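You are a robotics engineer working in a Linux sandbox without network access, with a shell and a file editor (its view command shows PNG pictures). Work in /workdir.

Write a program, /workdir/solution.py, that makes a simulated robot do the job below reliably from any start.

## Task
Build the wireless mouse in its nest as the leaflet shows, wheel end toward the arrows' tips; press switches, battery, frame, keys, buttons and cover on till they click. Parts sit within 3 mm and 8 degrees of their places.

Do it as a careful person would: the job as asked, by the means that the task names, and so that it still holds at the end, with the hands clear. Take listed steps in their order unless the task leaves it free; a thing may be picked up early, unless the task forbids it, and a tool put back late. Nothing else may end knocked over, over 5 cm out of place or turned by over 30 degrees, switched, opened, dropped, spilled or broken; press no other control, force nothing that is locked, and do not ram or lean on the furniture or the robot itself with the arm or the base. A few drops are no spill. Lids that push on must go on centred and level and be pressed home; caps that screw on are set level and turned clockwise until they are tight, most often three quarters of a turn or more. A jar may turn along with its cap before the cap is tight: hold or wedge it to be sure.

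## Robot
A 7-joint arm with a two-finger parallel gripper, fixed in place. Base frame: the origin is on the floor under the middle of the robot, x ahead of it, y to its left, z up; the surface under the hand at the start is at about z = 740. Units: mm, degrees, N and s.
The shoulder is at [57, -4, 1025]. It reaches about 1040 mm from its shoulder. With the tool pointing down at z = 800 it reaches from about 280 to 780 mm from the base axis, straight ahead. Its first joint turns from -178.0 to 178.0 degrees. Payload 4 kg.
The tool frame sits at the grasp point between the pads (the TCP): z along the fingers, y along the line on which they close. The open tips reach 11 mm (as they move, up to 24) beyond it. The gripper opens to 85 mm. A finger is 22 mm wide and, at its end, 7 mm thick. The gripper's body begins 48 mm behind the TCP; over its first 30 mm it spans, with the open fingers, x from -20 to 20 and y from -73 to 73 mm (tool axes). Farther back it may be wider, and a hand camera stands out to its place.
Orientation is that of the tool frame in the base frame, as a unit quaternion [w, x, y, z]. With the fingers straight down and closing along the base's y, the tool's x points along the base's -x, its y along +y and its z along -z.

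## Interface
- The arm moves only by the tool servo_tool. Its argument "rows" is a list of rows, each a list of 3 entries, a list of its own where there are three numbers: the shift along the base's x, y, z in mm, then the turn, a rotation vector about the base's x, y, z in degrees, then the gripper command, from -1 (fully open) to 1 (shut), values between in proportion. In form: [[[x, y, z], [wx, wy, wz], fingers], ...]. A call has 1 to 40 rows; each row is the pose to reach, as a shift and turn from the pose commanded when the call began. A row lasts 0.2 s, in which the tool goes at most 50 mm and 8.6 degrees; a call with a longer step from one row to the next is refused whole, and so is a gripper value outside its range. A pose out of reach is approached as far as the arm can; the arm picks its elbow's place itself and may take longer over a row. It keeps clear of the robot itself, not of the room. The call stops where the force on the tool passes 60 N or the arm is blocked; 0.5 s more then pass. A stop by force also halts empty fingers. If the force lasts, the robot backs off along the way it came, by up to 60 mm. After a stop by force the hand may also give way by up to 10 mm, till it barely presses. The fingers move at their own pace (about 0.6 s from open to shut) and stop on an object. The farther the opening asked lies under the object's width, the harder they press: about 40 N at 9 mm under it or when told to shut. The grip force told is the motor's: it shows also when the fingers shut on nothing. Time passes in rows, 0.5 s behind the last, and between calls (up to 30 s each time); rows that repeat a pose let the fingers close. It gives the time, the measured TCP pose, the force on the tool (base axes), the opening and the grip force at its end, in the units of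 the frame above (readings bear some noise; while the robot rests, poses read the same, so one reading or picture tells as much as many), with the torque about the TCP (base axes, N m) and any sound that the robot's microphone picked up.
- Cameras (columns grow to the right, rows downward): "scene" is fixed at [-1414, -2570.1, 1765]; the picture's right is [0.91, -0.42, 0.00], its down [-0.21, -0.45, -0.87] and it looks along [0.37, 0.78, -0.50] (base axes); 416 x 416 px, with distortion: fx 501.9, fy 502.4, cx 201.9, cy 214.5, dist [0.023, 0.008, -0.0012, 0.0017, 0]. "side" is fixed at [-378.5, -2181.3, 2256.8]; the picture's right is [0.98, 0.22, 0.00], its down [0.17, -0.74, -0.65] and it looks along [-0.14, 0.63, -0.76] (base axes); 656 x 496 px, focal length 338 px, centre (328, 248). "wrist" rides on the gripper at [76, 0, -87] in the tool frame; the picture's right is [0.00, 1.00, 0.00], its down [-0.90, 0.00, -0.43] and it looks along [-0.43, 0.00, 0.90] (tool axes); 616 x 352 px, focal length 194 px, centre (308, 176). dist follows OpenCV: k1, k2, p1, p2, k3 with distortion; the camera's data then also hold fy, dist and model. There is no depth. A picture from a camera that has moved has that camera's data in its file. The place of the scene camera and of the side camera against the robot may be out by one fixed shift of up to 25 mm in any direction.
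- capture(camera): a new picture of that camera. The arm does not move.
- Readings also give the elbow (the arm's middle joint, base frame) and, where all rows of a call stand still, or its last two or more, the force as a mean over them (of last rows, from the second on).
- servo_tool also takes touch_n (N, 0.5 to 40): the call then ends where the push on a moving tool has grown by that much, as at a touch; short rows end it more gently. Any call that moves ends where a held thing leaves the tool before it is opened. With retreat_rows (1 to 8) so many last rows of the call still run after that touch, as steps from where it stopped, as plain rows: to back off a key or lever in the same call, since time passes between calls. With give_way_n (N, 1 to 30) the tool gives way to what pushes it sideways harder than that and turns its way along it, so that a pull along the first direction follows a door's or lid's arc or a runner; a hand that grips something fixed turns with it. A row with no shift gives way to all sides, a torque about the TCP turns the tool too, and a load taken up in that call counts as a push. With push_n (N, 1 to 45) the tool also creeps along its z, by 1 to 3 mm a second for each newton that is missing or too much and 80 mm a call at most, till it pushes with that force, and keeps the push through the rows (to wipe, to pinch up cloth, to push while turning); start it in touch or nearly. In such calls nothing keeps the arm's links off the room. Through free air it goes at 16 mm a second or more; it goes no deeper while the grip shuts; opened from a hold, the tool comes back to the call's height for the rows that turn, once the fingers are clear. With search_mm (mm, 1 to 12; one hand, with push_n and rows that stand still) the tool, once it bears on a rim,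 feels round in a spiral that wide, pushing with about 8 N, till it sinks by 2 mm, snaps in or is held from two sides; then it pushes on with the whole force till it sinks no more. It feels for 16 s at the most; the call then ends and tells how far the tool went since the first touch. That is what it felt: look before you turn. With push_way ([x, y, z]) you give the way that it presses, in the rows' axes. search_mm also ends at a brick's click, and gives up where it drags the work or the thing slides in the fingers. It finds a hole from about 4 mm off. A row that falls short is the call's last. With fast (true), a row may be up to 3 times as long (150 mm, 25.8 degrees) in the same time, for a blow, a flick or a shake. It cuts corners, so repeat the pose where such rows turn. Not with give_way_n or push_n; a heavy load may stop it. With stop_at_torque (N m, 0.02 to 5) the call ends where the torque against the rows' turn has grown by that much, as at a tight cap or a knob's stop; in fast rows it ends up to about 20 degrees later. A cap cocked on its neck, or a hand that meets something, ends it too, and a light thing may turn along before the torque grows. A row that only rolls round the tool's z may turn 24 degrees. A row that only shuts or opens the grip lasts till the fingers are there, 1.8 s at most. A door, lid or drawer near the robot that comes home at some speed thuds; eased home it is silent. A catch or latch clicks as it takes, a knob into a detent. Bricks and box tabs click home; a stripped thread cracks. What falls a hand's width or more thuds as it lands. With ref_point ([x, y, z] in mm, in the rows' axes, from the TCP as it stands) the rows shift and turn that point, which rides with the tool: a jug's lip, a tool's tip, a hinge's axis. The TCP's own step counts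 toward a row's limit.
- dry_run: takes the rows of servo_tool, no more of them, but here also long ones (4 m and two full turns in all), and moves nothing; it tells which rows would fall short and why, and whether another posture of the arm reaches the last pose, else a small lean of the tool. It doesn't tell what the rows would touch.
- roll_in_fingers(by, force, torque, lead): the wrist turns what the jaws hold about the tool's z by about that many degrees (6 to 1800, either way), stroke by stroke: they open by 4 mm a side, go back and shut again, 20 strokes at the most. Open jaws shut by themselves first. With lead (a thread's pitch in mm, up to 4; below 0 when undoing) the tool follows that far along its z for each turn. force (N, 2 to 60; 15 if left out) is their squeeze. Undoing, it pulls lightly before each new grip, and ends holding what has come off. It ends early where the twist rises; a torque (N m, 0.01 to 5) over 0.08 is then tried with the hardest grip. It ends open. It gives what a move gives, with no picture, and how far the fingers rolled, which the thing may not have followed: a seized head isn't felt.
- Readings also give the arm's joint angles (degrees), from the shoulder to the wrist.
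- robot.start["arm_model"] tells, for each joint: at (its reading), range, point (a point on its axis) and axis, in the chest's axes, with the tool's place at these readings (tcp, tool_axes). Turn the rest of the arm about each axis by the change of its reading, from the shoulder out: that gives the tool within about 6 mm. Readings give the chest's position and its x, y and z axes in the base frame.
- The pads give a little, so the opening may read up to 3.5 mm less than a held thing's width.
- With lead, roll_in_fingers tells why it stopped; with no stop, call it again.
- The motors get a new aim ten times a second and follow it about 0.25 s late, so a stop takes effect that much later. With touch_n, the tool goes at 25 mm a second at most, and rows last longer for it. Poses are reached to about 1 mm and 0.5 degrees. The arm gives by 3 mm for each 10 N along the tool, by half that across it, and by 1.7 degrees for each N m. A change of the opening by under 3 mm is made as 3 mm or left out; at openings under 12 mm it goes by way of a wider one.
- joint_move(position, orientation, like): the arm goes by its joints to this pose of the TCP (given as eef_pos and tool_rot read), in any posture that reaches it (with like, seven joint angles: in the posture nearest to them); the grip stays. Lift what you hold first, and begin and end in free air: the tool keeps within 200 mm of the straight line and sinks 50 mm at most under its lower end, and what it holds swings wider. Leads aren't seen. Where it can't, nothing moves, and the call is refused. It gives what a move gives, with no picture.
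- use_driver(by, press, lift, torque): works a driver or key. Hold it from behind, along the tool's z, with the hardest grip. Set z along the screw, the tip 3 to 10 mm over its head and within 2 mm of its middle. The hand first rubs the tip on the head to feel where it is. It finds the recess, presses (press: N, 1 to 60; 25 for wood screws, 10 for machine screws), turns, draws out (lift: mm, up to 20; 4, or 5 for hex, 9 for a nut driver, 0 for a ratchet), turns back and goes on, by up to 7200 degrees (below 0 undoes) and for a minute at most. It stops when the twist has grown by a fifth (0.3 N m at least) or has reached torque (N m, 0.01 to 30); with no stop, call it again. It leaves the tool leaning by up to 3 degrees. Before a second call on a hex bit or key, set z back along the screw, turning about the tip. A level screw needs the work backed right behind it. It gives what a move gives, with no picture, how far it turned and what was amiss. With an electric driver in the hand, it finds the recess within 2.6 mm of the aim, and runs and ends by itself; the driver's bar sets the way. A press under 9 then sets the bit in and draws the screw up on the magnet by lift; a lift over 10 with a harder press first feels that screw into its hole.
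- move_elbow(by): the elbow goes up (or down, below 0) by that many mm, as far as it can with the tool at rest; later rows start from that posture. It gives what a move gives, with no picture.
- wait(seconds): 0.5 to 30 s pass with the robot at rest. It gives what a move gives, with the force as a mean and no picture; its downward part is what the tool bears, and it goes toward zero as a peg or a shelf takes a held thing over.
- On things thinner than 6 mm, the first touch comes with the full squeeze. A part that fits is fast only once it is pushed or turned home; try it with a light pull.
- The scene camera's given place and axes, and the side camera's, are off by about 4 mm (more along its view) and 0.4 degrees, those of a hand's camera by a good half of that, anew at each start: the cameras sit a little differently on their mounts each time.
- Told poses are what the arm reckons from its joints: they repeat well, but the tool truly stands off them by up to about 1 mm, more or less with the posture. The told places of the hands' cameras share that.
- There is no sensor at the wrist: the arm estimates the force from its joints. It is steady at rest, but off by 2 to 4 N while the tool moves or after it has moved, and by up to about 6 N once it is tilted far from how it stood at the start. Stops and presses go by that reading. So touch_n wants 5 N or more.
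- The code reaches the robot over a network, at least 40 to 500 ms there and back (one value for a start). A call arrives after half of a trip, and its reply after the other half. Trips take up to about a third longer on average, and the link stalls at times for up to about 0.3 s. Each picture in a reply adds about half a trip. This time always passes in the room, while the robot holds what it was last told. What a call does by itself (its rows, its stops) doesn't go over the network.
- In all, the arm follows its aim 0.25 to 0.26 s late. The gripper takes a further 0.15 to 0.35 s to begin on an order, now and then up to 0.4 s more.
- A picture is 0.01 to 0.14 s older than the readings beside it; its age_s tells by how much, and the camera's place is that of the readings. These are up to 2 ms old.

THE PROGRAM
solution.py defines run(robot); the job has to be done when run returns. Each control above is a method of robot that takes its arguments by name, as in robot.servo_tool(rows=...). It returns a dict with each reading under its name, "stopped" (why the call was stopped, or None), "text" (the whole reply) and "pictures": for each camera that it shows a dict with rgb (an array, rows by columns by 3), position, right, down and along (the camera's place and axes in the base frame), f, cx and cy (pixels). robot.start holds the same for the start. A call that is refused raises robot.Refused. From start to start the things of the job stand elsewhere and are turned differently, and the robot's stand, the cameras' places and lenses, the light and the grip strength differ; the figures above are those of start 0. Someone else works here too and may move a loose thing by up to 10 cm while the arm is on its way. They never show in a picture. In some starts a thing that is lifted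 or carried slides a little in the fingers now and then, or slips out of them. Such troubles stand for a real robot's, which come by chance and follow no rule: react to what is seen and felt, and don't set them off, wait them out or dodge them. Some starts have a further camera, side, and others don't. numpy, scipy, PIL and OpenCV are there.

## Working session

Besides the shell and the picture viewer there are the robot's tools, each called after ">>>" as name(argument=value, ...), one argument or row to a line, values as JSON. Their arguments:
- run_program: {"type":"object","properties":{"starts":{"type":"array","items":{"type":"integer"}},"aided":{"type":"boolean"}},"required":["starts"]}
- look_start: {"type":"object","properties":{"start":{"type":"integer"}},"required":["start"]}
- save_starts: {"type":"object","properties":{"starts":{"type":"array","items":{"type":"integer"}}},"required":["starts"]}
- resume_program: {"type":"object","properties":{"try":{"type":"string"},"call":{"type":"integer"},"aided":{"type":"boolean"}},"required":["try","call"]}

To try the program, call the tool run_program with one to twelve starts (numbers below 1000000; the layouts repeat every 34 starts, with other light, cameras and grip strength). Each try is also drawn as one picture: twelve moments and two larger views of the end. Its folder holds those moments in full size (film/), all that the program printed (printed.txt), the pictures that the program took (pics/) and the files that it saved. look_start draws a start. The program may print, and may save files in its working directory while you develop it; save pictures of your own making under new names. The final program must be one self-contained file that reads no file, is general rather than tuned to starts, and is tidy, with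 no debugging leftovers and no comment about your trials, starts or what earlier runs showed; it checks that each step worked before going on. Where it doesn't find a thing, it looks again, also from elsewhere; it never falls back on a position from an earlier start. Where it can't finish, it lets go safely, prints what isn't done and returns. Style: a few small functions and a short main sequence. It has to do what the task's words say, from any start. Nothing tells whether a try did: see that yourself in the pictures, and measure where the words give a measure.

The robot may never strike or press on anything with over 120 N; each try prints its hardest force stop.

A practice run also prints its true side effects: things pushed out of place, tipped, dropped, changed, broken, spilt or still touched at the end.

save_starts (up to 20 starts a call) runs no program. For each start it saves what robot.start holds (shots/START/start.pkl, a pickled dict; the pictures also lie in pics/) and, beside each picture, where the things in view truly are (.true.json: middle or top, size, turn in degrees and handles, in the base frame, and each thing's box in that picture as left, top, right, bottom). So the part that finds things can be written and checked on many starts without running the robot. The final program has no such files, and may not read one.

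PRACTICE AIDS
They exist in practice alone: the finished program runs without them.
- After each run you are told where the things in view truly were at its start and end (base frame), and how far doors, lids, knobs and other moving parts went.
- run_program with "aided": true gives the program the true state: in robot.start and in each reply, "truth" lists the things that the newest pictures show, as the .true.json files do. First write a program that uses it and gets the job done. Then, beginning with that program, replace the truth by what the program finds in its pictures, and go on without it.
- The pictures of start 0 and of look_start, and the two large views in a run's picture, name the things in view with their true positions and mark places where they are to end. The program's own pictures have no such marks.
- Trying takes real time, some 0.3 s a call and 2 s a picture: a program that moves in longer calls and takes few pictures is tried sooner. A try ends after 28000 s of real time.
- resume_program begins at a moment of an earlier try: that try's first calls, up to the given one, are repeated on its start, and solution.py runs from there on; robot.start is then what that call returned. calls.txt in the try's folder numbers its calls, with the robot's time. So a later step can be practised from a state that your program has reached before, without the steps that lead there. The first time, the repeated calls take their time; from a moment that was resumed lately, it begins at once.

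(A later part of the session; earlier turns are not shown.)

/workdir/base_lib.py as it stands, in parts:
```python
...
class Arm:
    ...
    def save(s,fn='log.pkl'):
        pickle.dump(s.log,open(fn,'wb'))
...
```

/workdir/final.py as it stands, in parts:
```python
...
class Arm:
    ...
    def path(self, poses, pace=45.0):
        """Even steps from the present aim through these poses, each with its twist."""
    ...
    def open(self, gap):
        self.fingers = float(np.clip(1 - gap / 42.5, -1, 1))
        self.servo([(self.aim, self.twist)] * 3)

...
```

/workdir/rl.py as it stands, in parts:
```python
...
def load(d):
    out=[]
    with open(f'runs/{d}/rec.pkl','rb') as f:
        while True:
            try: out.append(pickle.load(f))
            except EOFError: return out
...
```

>>> run_program(
  starts=[200,201,202,203,204,205,206,207,208,209,210,211],
)

```text
start 200: the program ran to its end; ended at 1548 s after 814 calls; force stops 0; side effects: none; picture: runs/048_start200/film.png
truly, at the start (base frame, mm): mouse bottom middle [323.0, 549.0, 749.0], turned -150.0 degrees; sensor lens middle [458.0, 566.0, 746.0], turned -121.0 degrees; brass weight middle [536.0, 406.0, 747.0], turned 138.0 degrees; battery pack middle [531.0, 345.0, 746.0], turned 75.0 degrees; mouse frame middle [326.0, 351.0, 748.0], turned -134.0 degrees; speed key middle [454.0, 45.0, 743.0], turned 146.0 degrees; speed key middle [566.0, 122.0, 743.0], turned -96.0 degrees; left mouse button middle [460.0, 188.0, 748.0], turned -1.0 degrees; right mouse button middle [640.0, 207.0, 748.0], turned 69.0 degrees; palm cover middle [653.0, 336.0, 748.0], turned 35.0 degrees; trackball board middle [763.0, 148.0, 757.0], turned -45.0 degrees; board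 rest middle [763.0, 148.0, 746.0], turned -45.0 degrees; red ball middle [837.0, 222.0, 765.0], turned -45.0 degrees; encoder roller middle [826.0, 62.0, 753.0], turned -135.0 degrees; ball stand middle [837.0, 222.0, 744.0], turned -45.0 degrees; encoder roller middle [855.0, 91.0, 753.0], turned -135.0 degrees
truly, at the end (base frame, mm): mouse bottom middle [463.0, 435.0, 759.0], turned -45.0 degrees; mouse board middle [474.0, 446.0, 763.0], turned -45.0 degrees; brass weight middle [427.0, 419.0, 759.0], turned 65.0 degrees; brass weight middle [437.0, 409.0, 759.0], turned 11.0 degrees; brass weight middle [447.0, 399.0, 759.0], turned -119.0 degrees; battery pack middle [448.0, 420.0, 759.0], turned 135.0 degrees; mouse frame middle [463.0, 435.0, 766.0], turned -45.0 degrees; speed key middle [464.0, 436.0, 778.0], turned -45.0 degrees; left mouse button middle [468.0, 464.0, 778.0], turned -46.0 degrees; right mouse button middle [492.0, 440.0, 778.0], turned -44.0 degrees; palm cover middle [441.0, 413.0, 779.0], turned -45.0 degrees; board rest middle [347.0, 662.0, 746.0], turned -52.0 degrees; wheel stand middle [198.0, 667.0, 750.0], turned -79.0 degrees
The mouse is built.

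start 201: the program ran to its end; ended at 1300 s after 684 calls; force stops 0; side effects: none; picture: runs/048_start201/film.png
truly, at the start (base frame, mm): mouse bottom middle [260.0, 368.0, 749.0], turned -9.0 degrees; mouse board middle [394.0, 535.0, 757.0], turned -56.0 degrees; micro switch middle [173.0, 468.0, 743.0], turned -177.0 degrees; micro switch middle [202.0, 487.0, 743.0], turned -146.0 degrees; mouse frame middle [539.0, 175.0, 748.0], turned 20.0 degrees; left mouse button middle [887.0, 269.0, 748.0], turned -114.0 degrees; right mouse button middle [685.0, 31.0, 748.0], turned 35.0 degrees; wheel stand middle [291.0, 594.0, 750.0], turned -79.0 degrees; board rest middle [387.0, 530.0, 746.0], turned -56.0 degrees
truly, at the end (base frame, mm): mouse bottom middle [534.0, 364.0, 759.0], turned -45.0 degrees; mouse board middle [545.0, 375.0, 763.0], turned -45.0 degrees; brass weight middle [508.0, 338.0, 759.0], turned 52.0 degrees; brass weight middle [498.0, 348.0, 759.0], turned 65.0 degrees; brass weight middle [518.0, 328.0, 759.0], turned 94.0 degrees; battery pack middle [519.0, 349.0, 759.0], turned -45.0 degrees; mouse frame middle [534.0, 364.0, 766.0], turned -45.0 degrees; speed key middle [535.0, 365.0, 778.0], turned 135.0 degrees; left mouse button middle [539.0, 393.0, 778.0], turned -45.0 degrees; right mouse button middle [563.0, 369.0, 778.0], turned -44.0 degrees; palm cover middle [512.0, 342.0, 779.0], turned -46.0 degrees; board rest middle [387.0, 530.0, 746.0], turned -56.0 degrees; wheel stand middle [291.0, 594.0, 750.0], turned -79.0 degrees
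The mouse is built.

start 202: the program ran to its end; ended at 1720 s after 841 calls; force stops 0; side effects: none; picture: runs/048_start202/film.png
truly, at the start (base frame, mm): mouse bottom middle [374.0, -21.0, 749.0], turned -175.0 degrees; sensor lens middle [488.0, -22.0, 746.0], turned 86.0 degrees; mouse board middle [582.0, 92.0, 757.0], turned -67.0 degrees; scroll wheel middle [700.0, 83.0, 758.0], turned -23.0 degrees; brass weight middle [491.0, -222.0, 747.0], turned -36.0 degrees; brass weight middle [719.0, -399.0, 747.0], turned 74.0 degrees; brass weight middle [625.0, -362.0, 747.0], turned 108.0 degrees; micro switch middle [467.0, -73.0, 743.0], turned -107.0 degrees; battery pack middle [687.0, -276.0, 746.0], turned 137.0 degrees; mouse frame middle [581.0, -249.0, 748.0], turned -98.0 degrees; speed key middle [768.0, -426.0, 743.0], turned 25.0 degrees; left mouse button middle [431.0, -282.0, 748.0], turned -52.0 degrees; right mouse button middle [569.0, -341.0, 748.0], turned -149.0 degrees; palm cover middle [342.0, -163.0, 748.0], turned -113.0 degrees; board rest middle [574.0, 89.0, 746.0], turned -67.0 degrees; wheel stand middle [700.0, 83.0, 750.0], turned -113.0 degrees
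truly, at the end (base frame, mm): mouse bottom middle [585.0, -120.0, 759.0], turned -90.0 degrees; scroll wheel middle [618.0, -120.0, 766.0], turned 0.0 degrees; brass weight middle [548.0, -135.0, 759.0], turned 72.0 degrees; brass weight middle [548.0, -121.0, 759.0], turned 54.0 degrees; battery pack middle [563.0, -120.0, 759.0], turned 90.0 degrees; mouse frame middle [585.0, -120.0, 766.0], turned -90.0 degrees; speed key middle [587.0, -120.0, 778.0], turned -90.0 degrees; speed key middle [598.0, -120.0, 778.0], turned -89.0 degrees; left mouse button middle [609.0, -103.0, 778.0], turned -91.0 degrees; right mouse button middle [609.0, -137.0, 778.0], turned -89.0 degrees; palm cover middle [554.0, -120.0, 779.0], turned -90.0 degrees; board rest middle [574.0, 89.0, 746.0], turned -67.0 degrees; wheel stand middle [700.0, 83.0, 750.0], turned -113.0 degrees; mouse leaflet middle [858.0, -116.0, 873.0], turned -90.0 degrees
The mouse is built.

start 203: the program ran to its end; ended at 1326 s after 682 calls; force stops 0; side effects: none; picture: runs/048_start203/film.png
truly, at the start (base frame, mm): mouse bottom middle [663.0, 5.0, 749.0], turned -176.0 degrees; sensor lens middle [512.0, 119.0, 746.0], turned -168.0 degrees; mouse board middle [490.0, -29.0, 757.0], turned -93.0 degrees; scroll wheel middle [630.0, 120.0, 758.0], turned 8.0 degrees; brass weight middle [532.0, -460.0, 747.0], turned 36.0 degrees; mouse frame middle [389.0, -135.0, 748.0], turned -103.0 degrees; speed key middle [422.0, -294.0, 743.0], turned -4.0 degrees; left mouse button middle [529.0, -382.0, 748.0], turned 82.0 degrees; right mouse button middle [398.0, -477.0, 748.0], turned -172.0 degrees; palm cover middle [493.0, -301.0, 748.0], turned -37.0 degrees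; board rest middle [482.0, -29.0, 746.0], turned -93.0 degrees; wheel stand middle [630.0, 120.0, 750.0], turned -82.0 degrees
truly, at the end (base frame, mm): mouse bottom middle [585.0, -170.0, 759.0], turned -90.0 degrees; scroll wheel middle [619.0, -170.0, 766.0], turned 1.0 degrees; brass weight middle [548.0, -171.0, 759.0], turned 53.0 degrees; brass weight middle [548.0, -156.0, 759.0], turned 15.0 degrees; brass weight middle [548.0, -185.0, 759.0], turned -8.0 degrees; battery pack middle [563.0, -171.0, 759.0], turned 90.0 degrees; mouse frame middle [585.0, -170.0, 766.0], turned -90.0 degrees; speed key middle [598.0, -170.0, 778.0], turned -89.0 degrees; speed key middle [587.0, -170.0, 778.0], turned -90.0 degrees; left mouse button middle [609.0, -153.0, 778.0], turned -90.0 degrees; right mouse button middle [609.0, -187.0, 778.0], turned -90.0 degrees; palm cover middle [554.0, -171.0, 779.0], turned -90.0 degrees; board rest middle [482.0, -29.0, 746.0], turned -93.0 degrees; wheel stand middle [630.0, 120.0, 750.0], turned -82.0 degrees; mouse leaflet middle [863.0, -212.0, 873.0], turned -91.0 degrees
The mouse is built.

start 204: the program ran to its end; ended at 1577 s after 841 calls; force stops 0; side effects: none; picture: runs/048_start204/film.png
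truly, at the start (base frame, mm): mouse bottom middle [510.0, 145.0, 749.0], turned 113.0 degrees; sensor lens middle [459.0, 3.0, 746.0], turned -115.0 degrees; mouse board middle [547.0, 258.0, 757.0], turned -62.0 degrees; scroll wheel middle [691.0, 359.0, 758.0], turned -13.0 degrees; micro switch middle [370.0, 338.0, 743.0], turned 28.0 degrees; micro switch middle [461.0, 55.0, 743.0], turned -140.0 degrees; battery pack middle [745.0, -314.0, 746.0], turned -8.0 degrees; mouse frame middle [564.0, -85.0, 748.0], turned -90.0 degrees; speed key middle [383.0, -223.0, 743.0], turned 13.0 degrees; left mouse button middle [674.0, -210.0, 748.0], turned -45.0 degrees; right mouse button middle [358.0, -40.0, 748.0], turned -69.0 degrees; palm cover middle [572.0, -198.0, 748.0], turned -76.0 degrees; mouse leaflet middle [814.0, 50.0, 873.0], turned -87.0 degrees; trackball board middle [594.0, -385.0, 757.0], turned -90.0 degrees; board rest middle [594.0, -385.0, 746.0], turned -90.0 degrees; red ball middle [699.0, -385.0, 765.0], turned -90.0 degrees
truly, at the end (base frame, mm): mouse bottom middle [585.0, 30.0, 759.0], turned -90.0 degrees; scroll wheel middle [618.0, 30.0, 766.0], turned 0.0 degrees; brass weight middle [548.0, 16.0, 759.0], turned 179.0 degrees; brass weight middle [548.0, 30.0, 759.0], turned -125.0 degrees; battery pack middle [564.0, 30.0, 759.0], turned -90.0 degrees; mouse frame middle [585.0, 30.0, 766.0], turned -90.0 degrees; speed key middle [598.0, 30.0, 778.0], turned -90.0 degrees; speed key middle [587.0, 30.0, 778.0], turned 90.0 degrees; left mouse button middle [609.0, 47.0, 778.0], turned -91.0 degrees; right mouse button middle [609.0, 13.0, 778.0], turned -89.0 degrees; palm cover middle [554.0, 30.0, 779.0], turned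 -90.0 degrees; mouse leaflet middle [608.0, 326.0, 779.0], turned -101.0 degrees
The mouse is built.

start 205: the program ran to its end; ended at 1360 s after 701 calls; force stops 0; side effects: none; picture: runs/048_start205/film.png
truly, at the start (base frame, mm): mouse bottom middle [446.0, 172.0, 749.0], turned -3.0 degrees; sensor lens middle [639.0, 162.0, 746.0], turned 16.0 degrees; mouse board middle [575.0, 209.0, 757.0], turned -69.0 degrees; scroll wheel middle [690.0, 261.0, 758.0], turned -17.0 degrees; brass weight middle [615.0, 113.0, 747.0], turned 78.0 degrees; micro switch middle [527.0, 67.0, 743.0], turned -46.0 degrees; micro switch middle [575.0, 274.0, 743.0], turned -130.0 degrees; battery pack middle [538.0, -198.0, 746.0], turned -134.0 degrees; mouse frame middle [386.0, -107.0, 748.0], turned -49.0 degrees; speed key middle [588.0, -326.0, 743.0], turned 126.0 degrees; left mouse button middle [679.0, 102.0, 748.0], turned 122.0 degrees; right mouse button middle [466.0, -296.0, 748.0], turned -46.0 degrees; palm cover middle [418.0, 21.0, 748.0], turned -138.0 degrees; trackball board middle [594.0, -435.0, 757.0], turned -90.0 degrees; board rest middle [594.0, -435.0, 746.0], turned -90.0 degrees; encoder roller middle [577.0, -541.0, 753.0], turned 180.0 degrees
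truly, at the end (base frame, mm): mouse bottom middle [585.0, -20.0, 759.0], turned -90.0 degrees; scroll wheel middle [618.0, -20.0, 766.0], turned -1.0 degrees; brass weight middle [548.0, -20.0, 759.0], turned -10.0 degrees; brass weight middle [548.0, -34.0, 759.0], turned 154.0 degrees; battery pack middle [563.0, -20.0, 759.0], turned -90.0 degrees; mouse frame middle [585.0, -20.0, 766.0], turned -90.0 degrees; speed key middle [587.0, -20.0, 778.0], turned -90.0 degrees; speed key middle [598.0, -20.0, 778.0], turned -90.0 degrees; left mouse button middle [609.0, -3.0, 778.0], turned -91.0 degrees; right mouse button middle [609.0, -37.0, 778.0], turned -90.0 degrees; palm cover middle [554.0, -20.0, 779.0], turned -90.0 degrees; board rest middle [568.0, 206.0, 746.0], turned -69.0 degrees; mouse leaflet middle [861.0, -16.0, 873.0], turned -87.0 degrees
The mouse is built.

start 206: the program ran to its end; ended at 1398 s after 723 calls; force stops 0; side effects: none; picture: runs/048_start206/film.png
truly, at the start (base frame, mm): mouse bottom middle [105.0, 421.0, 749.0], turned -142.0 degrees; sensor lens middle [428.0, 511.0, 746.0], turned -40.0 degrees; mouse board middle [247.0, 454.0, 757.0], turned -8.0 degrees; brass weight middle [294.0, 280.0, 747.0], turned -45.0 degrees; battery pack middle [516.0, 325.0, 746.0], turned 132.0 degrees; mouse frame middle [612.0, 393.0, 748.0], turned 16.0 degrees; right mouse button middle [559.0, 190.0, 748.0], turned 53.0 degrees; board rest middle [246.0, 446.0, 746.0], turned -8.0 degrees
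truly, at the end (base frame, mm): mouse bottom middle [463.0, 435.0, 759.0], turned -45.0 degrees; mouse board middle [474.0, 446.0, 763.0], turned -45.0 degrees; brass weight middle [427.0, 419.0, 759.0], turned -129.0 degrees; brass weight middle [437.0, 409.0, 759.0], turned -179.0 degrees; brass weight middle [447.0, 399.0, 759.0], turned 16.0 degrees; battery pack middle [448.0, 420.0, 759.0], turned 135.0 degrees; mouse frame middle [463.0, 435.0, 766.0], turned -45.0 degrees; speed key middle [464.0, 436.0, 778.0], turned -46.0 degrees; left mouse button middle [468.0, 464.0, 778.0], turned -47.0 degrees; right mouse button middle [492.0, 440.0, 778.0], turned -45.0 degrees; palm cover middle [441.0, 413.0, 779.0], turned -45.0 degrees; board rest middle [246.0, 446.0, 746.0], turned -8.0 degrees; wheel stand middle [277.0, 623.0, 750.0], turned -33.0 degrees
The mouse is built.

start 207: the program ran to its end; ended at 1835 s after 860 calls; force stops 0; side effects: none; picture: runs/048_start207/film.png
truly, at the start (base frame, mm): mouse bottom middle [373.0, 384.0, 749.0], turned 126.0 degrees; sensor lens middle [496.0, 519.0, 746.0], turned -25.0 degrees; mouse board middle [395.0, 561.0, 757.0], turned -60.0 degrees; brass weight middle [491.0, 284.0, 747.0], turned -74.0 degrees; brass weight middle [420.0, 341.0, 747.0], turned -77.0 degrees; micro switch middle [313.0, 504.0, 743.0], turned -17.0 degrees; micro switch middle [445.0, 463.0, 743.0], turned -173.0 degrees; battery pack middle [828.0, 239.0, 746.0], turned -66.0 degrees; mouse frame middle [624.0, 307.0, 748.0], turned 166.0 degrees; speed key middle [714.0, 107.0, 743.0], turned 153.0 degrees; speed key middle [584.0, 380.0, 743.0], turned 23.0 degrees; left mouse button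 middle [828.0, 435.0, 748.0], turned -137.0 degrees; right mouse button middle [661.0, 52.0, 748.0], turned 156.0 degrees; palm cover middle [419.0, 230.0, 748.0], turned -149.0 degrees; trackball board middle [834.0, 148.0, 757.0], turned -45.0 degrees; board rest middle [834.0, 148.0, 746.0], turned -45.0 degrees
truly, at the end (base frame, mm): mouse bottom middle [533.0, 435.0, 759.0], turned -45.0 degrees; mouse frame middle [533.0, 435.0, 766.0], turned -45.0 degrees; left mouse button middle [538.0, 464.0, 778.0], turned -45.0 degrees; right mouse button middle [562.0, 440.0, 778.0], turned -45.0 degrees; palm cover middle [512.0, 413.0, 779.0], turned -45.0 degrees; board rest middle [388.0, 557.0, 746.0], turned -60.0 degrees
The mouse is built.

start 208: the program ran to its end; ended at 1607 s after 745 calls; force stops 0; side effects: none; picture: runs/048_start208/film.png
truly, at the start (base frame, mm): mouse bottom middle [273.0, 425.0, 749.0], turned -87.0 degrees; sensor lens middle [253.0, 705.0, 746.0], turned -71.0 degrees; mouse board middle [227.0, 544.0, 757.0], turned -28.0 degrees; scroll wheel middle [282.0, 633.0, 758.0], turned 71.0 degrees; brass weight middle [383.0, 244.0, 747.0], turned -84.0 degrees; micro switch middle [349.0, 615.0, 743.0], turned -165.0 degrees; micro switch middle [275.0, 736.0, 743.0], turned 97.0 degrees; battery pack middle [493.0, 167.0, 746.0], turned 163.0 degrees; mouse frame middle [457.0, 359.0, 748.0], turned -22.0 degrees; speed key middle [413.0, 149.0, 743.0], turned 142.0 degrees; speed key middle [432.0, 613.0, 743.0], turned 76.0 degrees; left mouse button middle [596.0, 332.0, 748.0], turned 15.0 degrees; right mouse button middle [592.0, 450.0, 748.0], turned -19.0 degrees; palm cover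 middle [569.0, 248.0, 748.0], turned 38.0 degrees; board rest middle [224.0, 537.0, 746.0], turned -28.0 degrees; wheel stand middle [282.0, 633.0, 750.0], turned -19.0 degrees
truly, at the end (base frame, mm): mouse bottom middle [427.0, 470.0, 759.0], turned -45.0 degrees; mouse board middle [438.0, 481.0, 763.0], turned -45.0 degrees; brass weight middle [392.0, 454.0, 759.0], turned 54.0 degrees; brass weight middle [401.0, 444.0, 759.0], turned -156.0 degrees; brass weight middle [411.0, 434.0, 759.0], turned 142.0 degrees; battery pack middle [412.0, 455.0, 759.0], turned 135.0 degrees; mouse frame middle [427.0, 470.0, 766.0], turned -45.0 degrees; speed key middle [429.0, 472.0, 778.0], turned -45.0 degrees; left mouse button middle [432.0, 499.0, 778.0], turned -46.0 degrees; right mouse button middle [456.0, 475.0, 778.0], turned -44.0 degrees; palm cover middle [405.0, 449.0, 779.0], turned -45.0 degrees; board rest middle [224.0, 537.0, 746.0], turned -28.0 degrees; wheel stand middle [282.0, 633.0, 750.0], turned -19.0 degrees
The mouse is built.

start 209: the program ran to its end; ended at 1191 s after 645 calls; force stops 0; side effects: none; picture: runs/048_start209/film.png
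truly, at the start (base frame, mm): mouse bottom middle [400.0, -112.0, 749.0], turned 117.0 degrees; sensor lens middle [405.0, 308.0, 746.0], turned 80.0 degrees; mouse board middle [467.0, 130.0, 757.0], turned -83.0 degrees; scroll wheel middle [603.0, 294.0, 758.0], turned -25.0 degrees; brass weight middle [530.0, 111.0, 747.0], turned -101.0 degrees; brass weight middle [538.0, -251.0, 747.0], turned -130.0 degrees; micro switch middle [362.0, 275.0, 743.0], turned 128.0 degrees; micro switch middle [404.0, 232.0, 743.0], turned -62.0 degrees; battery pack middle [524.0, -303.0, 746.0], turned 108.0 degrees; mouse frame middle [628.0, -74.0, 748.0], turned -91.0 degrees; speed key middle [393.0, 9.0, 743.0], turned -106.0 degrees; speed key middle [528.0, -176.0, 743.0], turned -104.0 degrees; left mouse button middle [434.0, -349.0, 748.0], turned 81.0 degrees; right mouse button middle [634.0, -264.0, 748.0], turned -146.0 degrees; palm cover middle [294.0, -221.0, 748.0], turned -48.0 degrees; board rest middle [459.0, 129.0, 746.0], turned -83.0 degrees
truly, at the end (base frame, mm): mouse bottom middle [535.0, 30.0, 759.0], turned -90.0 degrees; scroll wheel middle [568.0, 30.0, 766.0], turned 0.0 degrees; brass weight middle [498.0, 30.0, 759.0], turned 17.0 degrees; brass weight middle [498.0, 16.0, 759.0], turned 177.0 degrees; battery pack middle [513.0, 30.0, 759.0], turned 90.0 degrees; mouse frame middle [535.0, 30.0, 766.0], turned -90.0 degrees; speed key middle [548.0, 30.0, 778.0], turned 90.0 degrees; speed key middle [537.0, 30.0, 778.0], turned -91.0 degrees; left mouse button middle [559.0, 47.0, 778.0], turned -91.0 degrees; right mouse button middle [559.0, 13.0, 778.0], turned -89.0 degrees; palm cover middle [504.0, 30.0, 779.0], turned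 -90.0 degrees; board rest middle [459.0, 129.0, 746.0], turned -83.0 degrees; wheel stand middle [604.0, 294.0, 750.0], turned -115.0 degrees; mouse leaflet middle [819.0, -5.0, 873.0], turned -95.0 degrees
The mouse is built.

start 210: the program ran to its end; ended at 1228 s after 671 calls; force stops 0; side effects: none; picture: runs/048_start210/film.png
truly, at the start (base frame, mm): mouse bottom middle [436.0, 44.0, 749.0], turned 5.0 degrees; sensor lens middle [571.0, 264.0, 746.0], turned 166.0 degrees; mouse board middle [637.0, 133.0, 757.0], turned -68.0 degrees; scroll wheel middle [505.0, 196.0, 758.0], turned 5.0 degrees; micro switch middle [501.0, 305.0, 743.0], turned -40.0 degrees; battery pack middle [656.0, -331.0, 746.0], turned -16.0 degrees; mouse frame middle [564.0, -135.0, 748.0], turned -90.0 degrees; speed key middle [450.0, -150.0, 743.0], turned 86.0 degrees; left mouse button middle [696.0, -142.0, 748.0], turned -179.0 degrees; right mouse button middle [333.0, -318.0, 748.0], turned 171.0 degrees; palm cover middle [384.0, -210.0, 748.0], turned -53.0 degrees
truly, at the end (base frame, mm): mouse bottom middle [585.0, -20.0, 759.0], turned -90.0 degrees; scroll wheel middle [618.0, -20.0, 766.0], turned -1.0 degrees; brass weight middle [548.0, -20.0, 759.0], turned -116.0 degrees; brass weight middle [548.0, -34.0, 759.0], turned -174.0 degrees; brass weight middle [548.0, -6.0, 759.0], turned 29.0 degrees; battery pack middle [563.0, -20.0, 759.0], turned 90.0 degrees; mouse frame middle [585.0, -20.0, 766.0], turned -90.0 degrees; speed key middle [598.0, -20.0, 778.0], turned -90.0 degrees; speed key middle [587.0, -20.0, 778.0], turned -90.0 degrees; left mouse button middle [609.0, -3.0, 778.0], turned -91.0 degrees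; right mouse button middle [609.0, -37.0, 778.0], turned -91.0 degrees; palm cover middle [554.0, -20.0, 779.0], turned -90.0 degrees; wheel stand middle [505.0, 196.0, 750.0], turned -84.0 degrees; board rest middle [630.0, 130.0, 746.0], turned -68.0 degrees; mouse leaflet middle [880.0, -27.0, 873.0], turned -92.0 degrees
The mouse is built.

start 211: the program ran to its end; ended at 1321 s after 728 calls; force stops 0; side effects: none; picture: runs/048_start211/film.png
truly, at the start (base frame, mm): mouse bottom middle [473.0, 444.0, 749.0], turned -47.0 degrees; brass weight middle [581.0, 289.0, 747.0], turned 149.0 degrees; brass weight middle [640.0, 352.0, 747.0], turned -87.0 degrees; brass weight middle [702.0, 287.0, 747.0], turned -77.0 degrees; micro switch middle [599.0, 467.0, 743.0], turned 142.0 degrees; battery pack middle [538.0, 199.0, 746.0], turned 13.0 degrees; mouse frame middle [626.0, 151.0, 748.0], turned 128.0 degrees; speed key middle [711.0, 199.0, 743.0], turned -80.0 degrees; speed key middle [809.0, 290.0, 743.0], turned 172.0 degrees; left mouse button middle [719.0, 88.0, 748.0], turned 124.0 degrees; right mouse button middle [741.0, 321.0, 748.0], turned -136.0 degrees; palm cover middle [463.0, 179.0, 748.0], turned -141.0 degrees; trackball board middle [834.0, 77.0, 757.0], turned -45.0 degrees; board rest middle [834.0, 77.0, 746.0], turned -45.0 degrees
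truly, at the end (base frame, mm): mouse bottom middle [534.0, 364.0, 759.0], turned -45.0 degrees; mouse board middle [545.0, 375.0, 763.0], turned -45.0 degrees; brass weight middle [498.0, 348.0, 759.0], turned 84.0 degrees; brass weight middle [508.0, 338.0, 759.0], turned -156.0 degrees; brass weight middle [518.0, 328.0, 759.0], turned -157.0 degrees; battery pack middle [519.0, 349.0, 759.0], turned -45.0 degrees; mouse frame middle [534.0, 364.0, 766.0], turned -45.0 degrees; left mouse button middle [539.0, 393.0, 778.0], turned -45.0 degrees; right mouse button middle [563.0, 369.0, 778.0], turned -44.0 degrees; palm cover middle [512.0, 342.0, 779.0], turned -45.0 degrees; wheel stand middle [302.0, 540.0, 750.0], turned -54.0 degrees; board rest middle [415.0, 551.0, 746.0], turned -15.0 degrees
The mouse is built.
```

```bash
cd /workdir && ls runs/048_start207 && head -5 runs/048_start207/calls.txt | cut -c1-300 && ls runs/048_start207/pics | tail -6 && grep -c snap runs/048_start207/calls.txt; cat runs/048_start207/printed.txt
```

```text
calls.txt
film
film.png
pics
printed.txt
solution.py
1 8.3 s joint_move
2 10.5 s servo_tool
3 10.8 s capture
4 13.6 s servo_tool
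5 13.8 s capture
913_wrist.json
913_wrist.png
921_wrist.json
921_wrist.png
923_wrist.json
923_wrist.png
0
The mouse is built.
```

```bash
cd /workdir && cat > endm.py <<'E'
import sys, glob, os
from PIL import Image, ImageDraw
ds = sorted(glob.glob('runs/%s_*' % sys.argv[1]))
W,H=300,300
M = Image.new('RGB', (W*6, H*4))
for i,d in enumerate(ds):
    ps = sorted(glob.glob(d+'/pics/*_wrist.png'), key=lambda p:int(os.path.basename(p).split('_')[0]))[-2:]
    for j,p in enumerate(ps):
        im = Image.open(p).convert('RGB').crop((308-130, 0, 308+130, 260)).resize((W,H), Image.LANCZOS)
        ImageDraw.Draw(im).text((4,4), d.split('start')[1], fill='yellow')
        M.paste(im, (W*((i%3)*2+j), H*(i//3)))
M.save('v/end_%s.png' % sys.argv[1])
E
python endm.py 048
```

```text
(no output)
```

View /workdir/v/end_048.png

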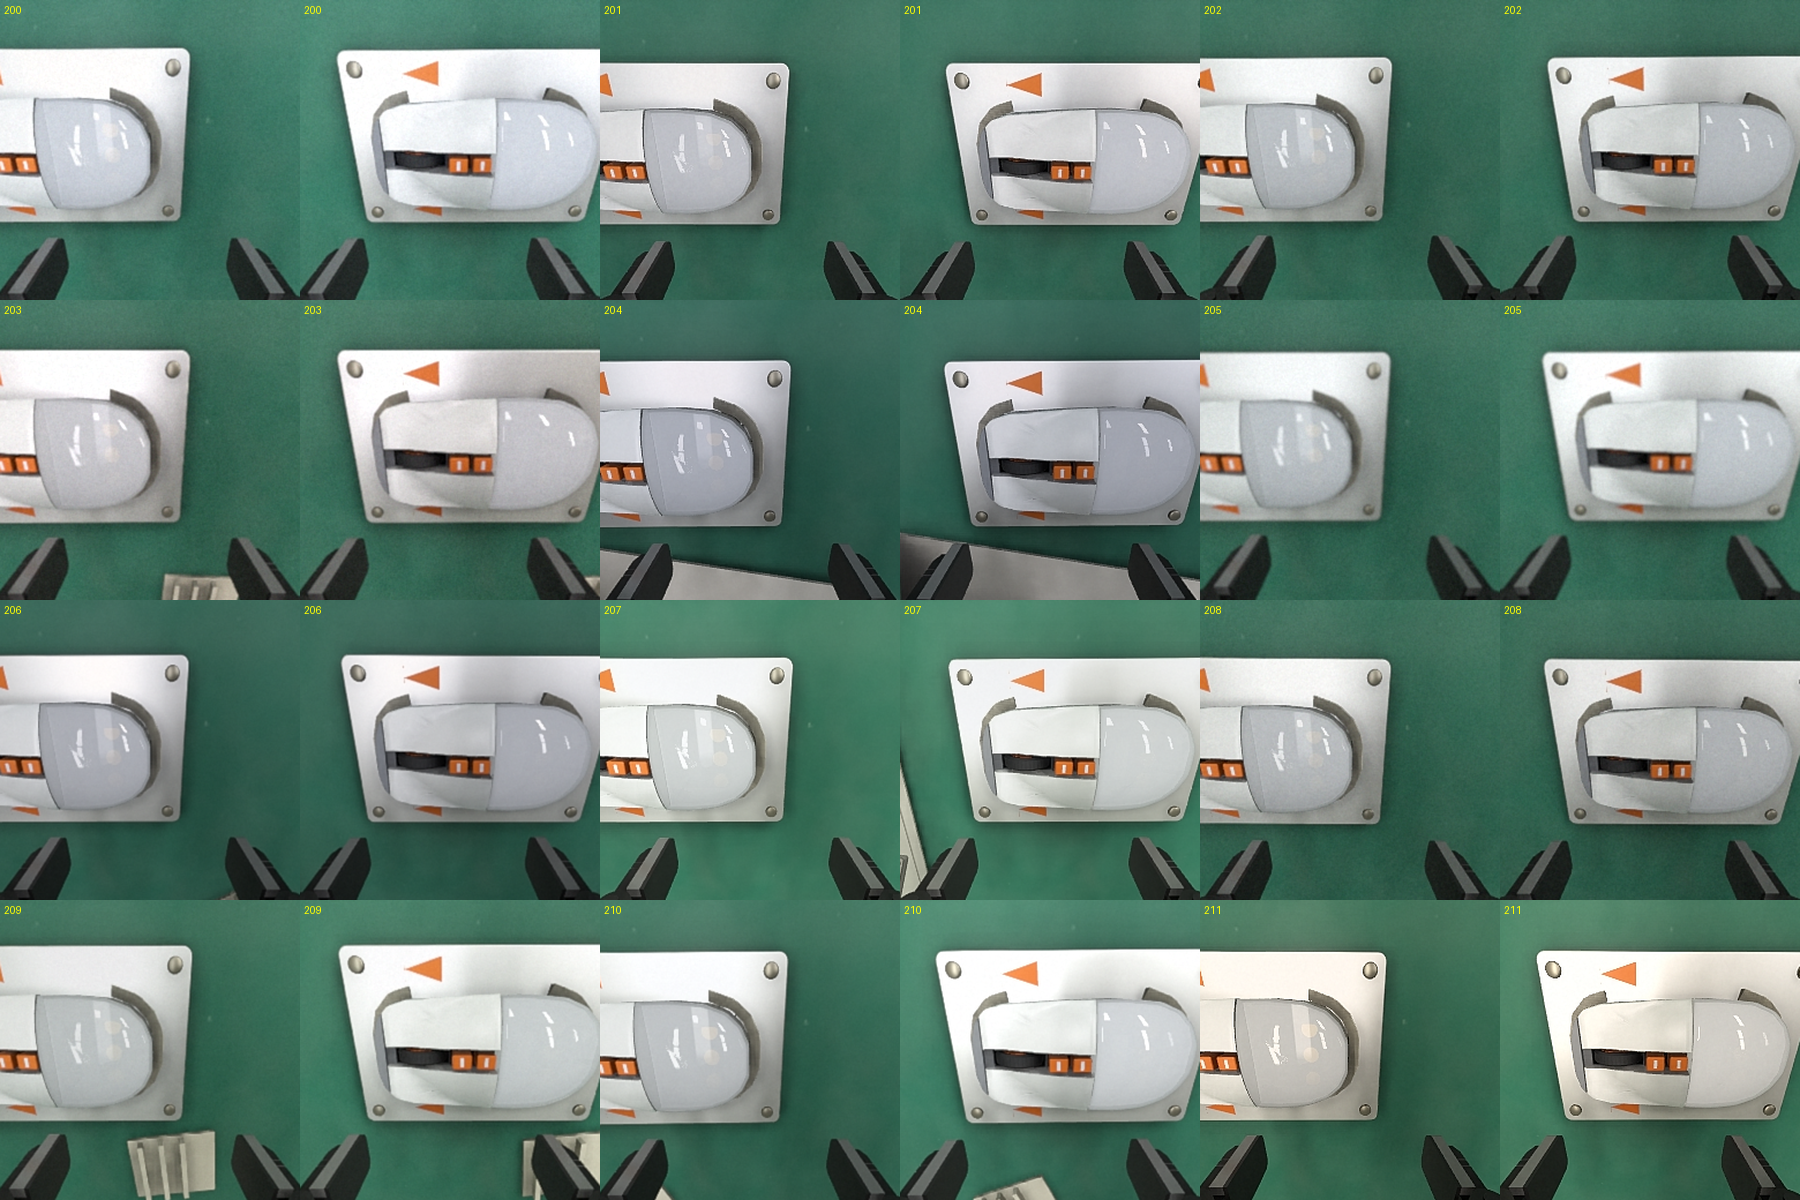

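View /workdir/runs/048_start207/film.png

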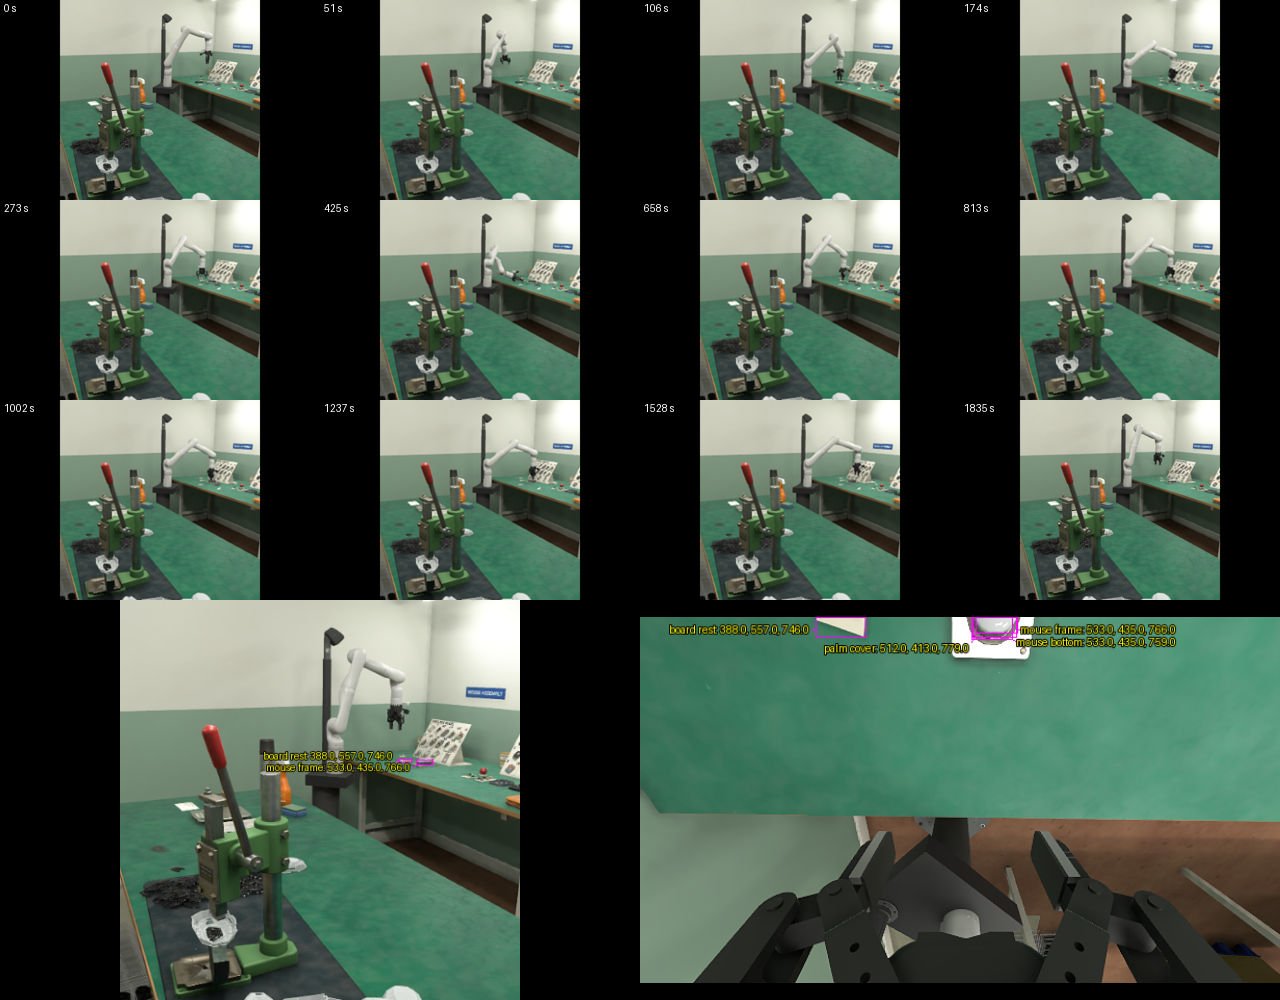

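View /workdir/runs/048_start204/film.png

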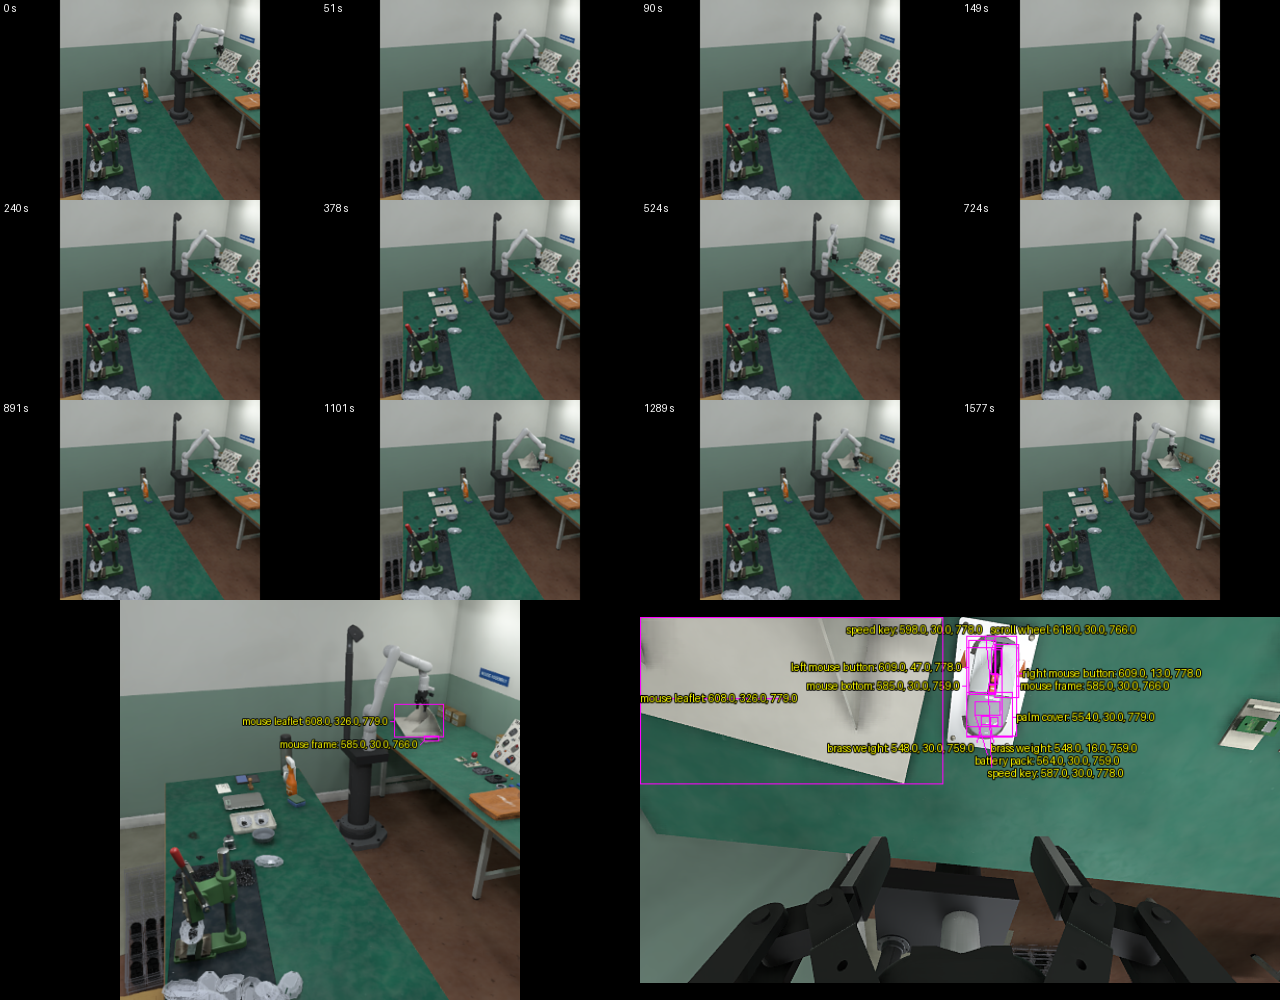

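```bash
cd /workdir && ls runs/048_start204/film; grep -h -o '"name": "[a-z ]*leaflet"[^}]*' shots/0/pics/*.true.json | head; ls shots/0 shots/0/pics
```

```text
00_0s.png
01_51s.png
02_90s.png
03_149s.png
04_240s.png
05_378s.png
06_524s.png
07_724s.png
08_891s.png
09_1101s.png
10_1289s.png
11_1577s.png
shots/0:
pics
start.pkl

shots/0/pics:
000_scene.json
000_scene.png
000_scene.true.json
000_side.json
000_side.png
000_side.true.json
000_wrist.json
000_wrist.png
000_wrist.true.json
```

```bash
cd /workdir && awk '$2>880 && $2<1110' runs/048_start204/calls.txt | awk '{printf "%s:%s:%s ", $1,$2,substr($4,1,3)} END{print ""}'; ls runs/048_start204/pics | grep png | wc -l; cat runs/048_start204/pics/$(ls runs/048_start204/pics | grep json | sed -n 100p); ls runs/048_start204/pics | grep png | tr '\n' ' ' | sed 's/_wrist.png//g'
```

```text
487:883.6:ser 488:886.3:ser 489:891.0:ser 490:892.8:ser 491:894.8:ser 492:898.8:ser 493:898.9:cap 494:901.0:ser 495:901.1:cap 496:904.8:ser 497:904.9:cap 498:907.3:ser 499:909.1:ser 500:909.2:cap 501:912.1:ser 502:913.8:ser 503:915.1:ser 504:916.7:ser 505:916.8:cap 506:919.5:ser 507:919.5:cap 508:921.5:ser 509:927.7:ser 510:929.2:ser 511:931.2:ser 512:933.0:ser 513:937.0:ser 514:937.2:cap 515:939.1:ser 516:939.2:cap 517:941.8:ser 518:945.4:ser 519:948.2:ser 520:953.4:ser 521:955.1:ser 522:957.1:ser 523:961.2:ser 524:961.3:cap 525:963.2:ser 526:963.3:cap 527:967.3:ser 528:967.4:cap 529:971.1:ser 530:976.1:ser 531:976.2:cap 532:979.1:ser 533:980.7:ser 534:982.3:ser 535:984.1:ser 536:986.3:ser 537:990.3:ser 538:990.4:cap 539:992.3:ser 540:992.4:cap 541:998.2:ser 542:998.4:cap 543:1000.6:ser 544:1000.6:cap 545:1004.0:ser 546:1007.6:ser 547:1007.7:cap 548:1010.6:ser 549:1012.4:ser 550:1014.0:ser 551:1017.9:ser 552:1021.1:joi 553:1023.1:ser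 554:1025.3:ser 555:1027.9:ser 556:1029.3:ser 557:1030.7:ser 558:1032.1:ser 559:1035.4:joi 560:1037.2:ser 561:1039.0:ser 562:1039.1:cap 563:1041.2:ser 564:1041.2:cap 565:1045.9:ser 566:1046.0:cap 567:1051.1:ser 568:1053.3:ser 569:1053.5:cap 570:1055.4:ser 571:1060.4:ser 572:1062.8:ser 573:1062.9:cap 574:1065.8:ser 575:1067.5:ser 576:1069.0:ser 577:1073.8:ser 578:1081.2:joi 579:1083.2:ser 580:1085.4:ser 581:1088.1:ser 582:1089.7:ser 583:1091.1:ser 584:1092.7:ser 585:1099.0:joi 586:1101.0:ser 587:1102.8:ser 588:1102.9:cap 589:1105.0:ser 590:1105.1:cap 591:1107.6:ser 
212
{"position": [681.1, -71.4, 900.7], "right": [-0.1134, -0.9936, -0.003], "down": [-0.8973, 0.1011, 0.4296], "along": [-0.4265, 0.0515, -0.903], "f": 194.2, "cx": 308.0, "cy": 176.0, "age_s": 0.023}000_scene.png 000_side.png 000 004 007 009 012 014 016 019 021 024 026 028 031 033 036 040 043 045 048 050 054 059 063 066 071 077 081 101 103 105 109 114 121 123 127 141 143 147 151 154 161 164 166 169 174 176 184 186 188 192 195 207 209 212 215 228 230 233 235 238 242 245 258 261 269 271 274 277 295 297 301 305 307 315 317 325 327 331 334 350 352 355 359 362 370 372 381 383 385 388 400 402 405 409 411 428 430 432 435 439 441 449 451 453 456 460 462 479 481 483 486 490 492 500 502 504 507 518 520 524 529 531 538 540 549 551 553 556 561 563 570 573 581 583 585 588 596 598 600 602 605 620 622 625 628 632 648 650 653 657 659 668 670 679 681 683 685 688 698 700 702 704 707 710 727 729 732 736 738 746 748 756 758 761 763 766 771 773 781 783 791 793 796 799 804 806 813 815 824 826 828 831 836 842 844 846 848 851 856 862 865 867 869 872 877 879 889 891 899 901 
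```

```bash
cd /workdir && cat > seq.py <<'E'
import sys, glob, os, json
from PIL import Image, ImageDraw
d, t0, t1 = 'runs/'+sys.argv[1], float(sys.argv[2]), float(sys.argv[3])
caps = [l.split() for l in open(d+'/calls.txt') if 'capture' in l]
ps = sorted(glob.glob(d+'/pics/*_wrist.png'), key=lambda p:int(os.path.basename(p).split('_')[0]))[1:]
assert len(ps)==len(caps), (len(ps), len(caps))
sel = [(c,p) for c,p in zip(caps,ps) if t0<=float(c[1])<=t1]
W,H=462,264
M = Image.new('RGB', (W*4, H*((len(sel)+3)//4)))
for i,(c,p) in enumerate(sel):
    im = Image.open(p).convert('RGB').resize((W,H), Image.LANCZOS); j=json.load(open(p[:-3]+'json'))
    ImageDraw.Draw(im).text((4,H-14), '%s %ss %s'%(c[0],c[1],j['position']), fill='yellow')
    M.paste(im, (W*(i%4), H*(i//4)))
M.save('v/seq.png')
E
mv seq.py sq.py; python sq.py 048_start204 960 1106
```

```text
(no output)
```

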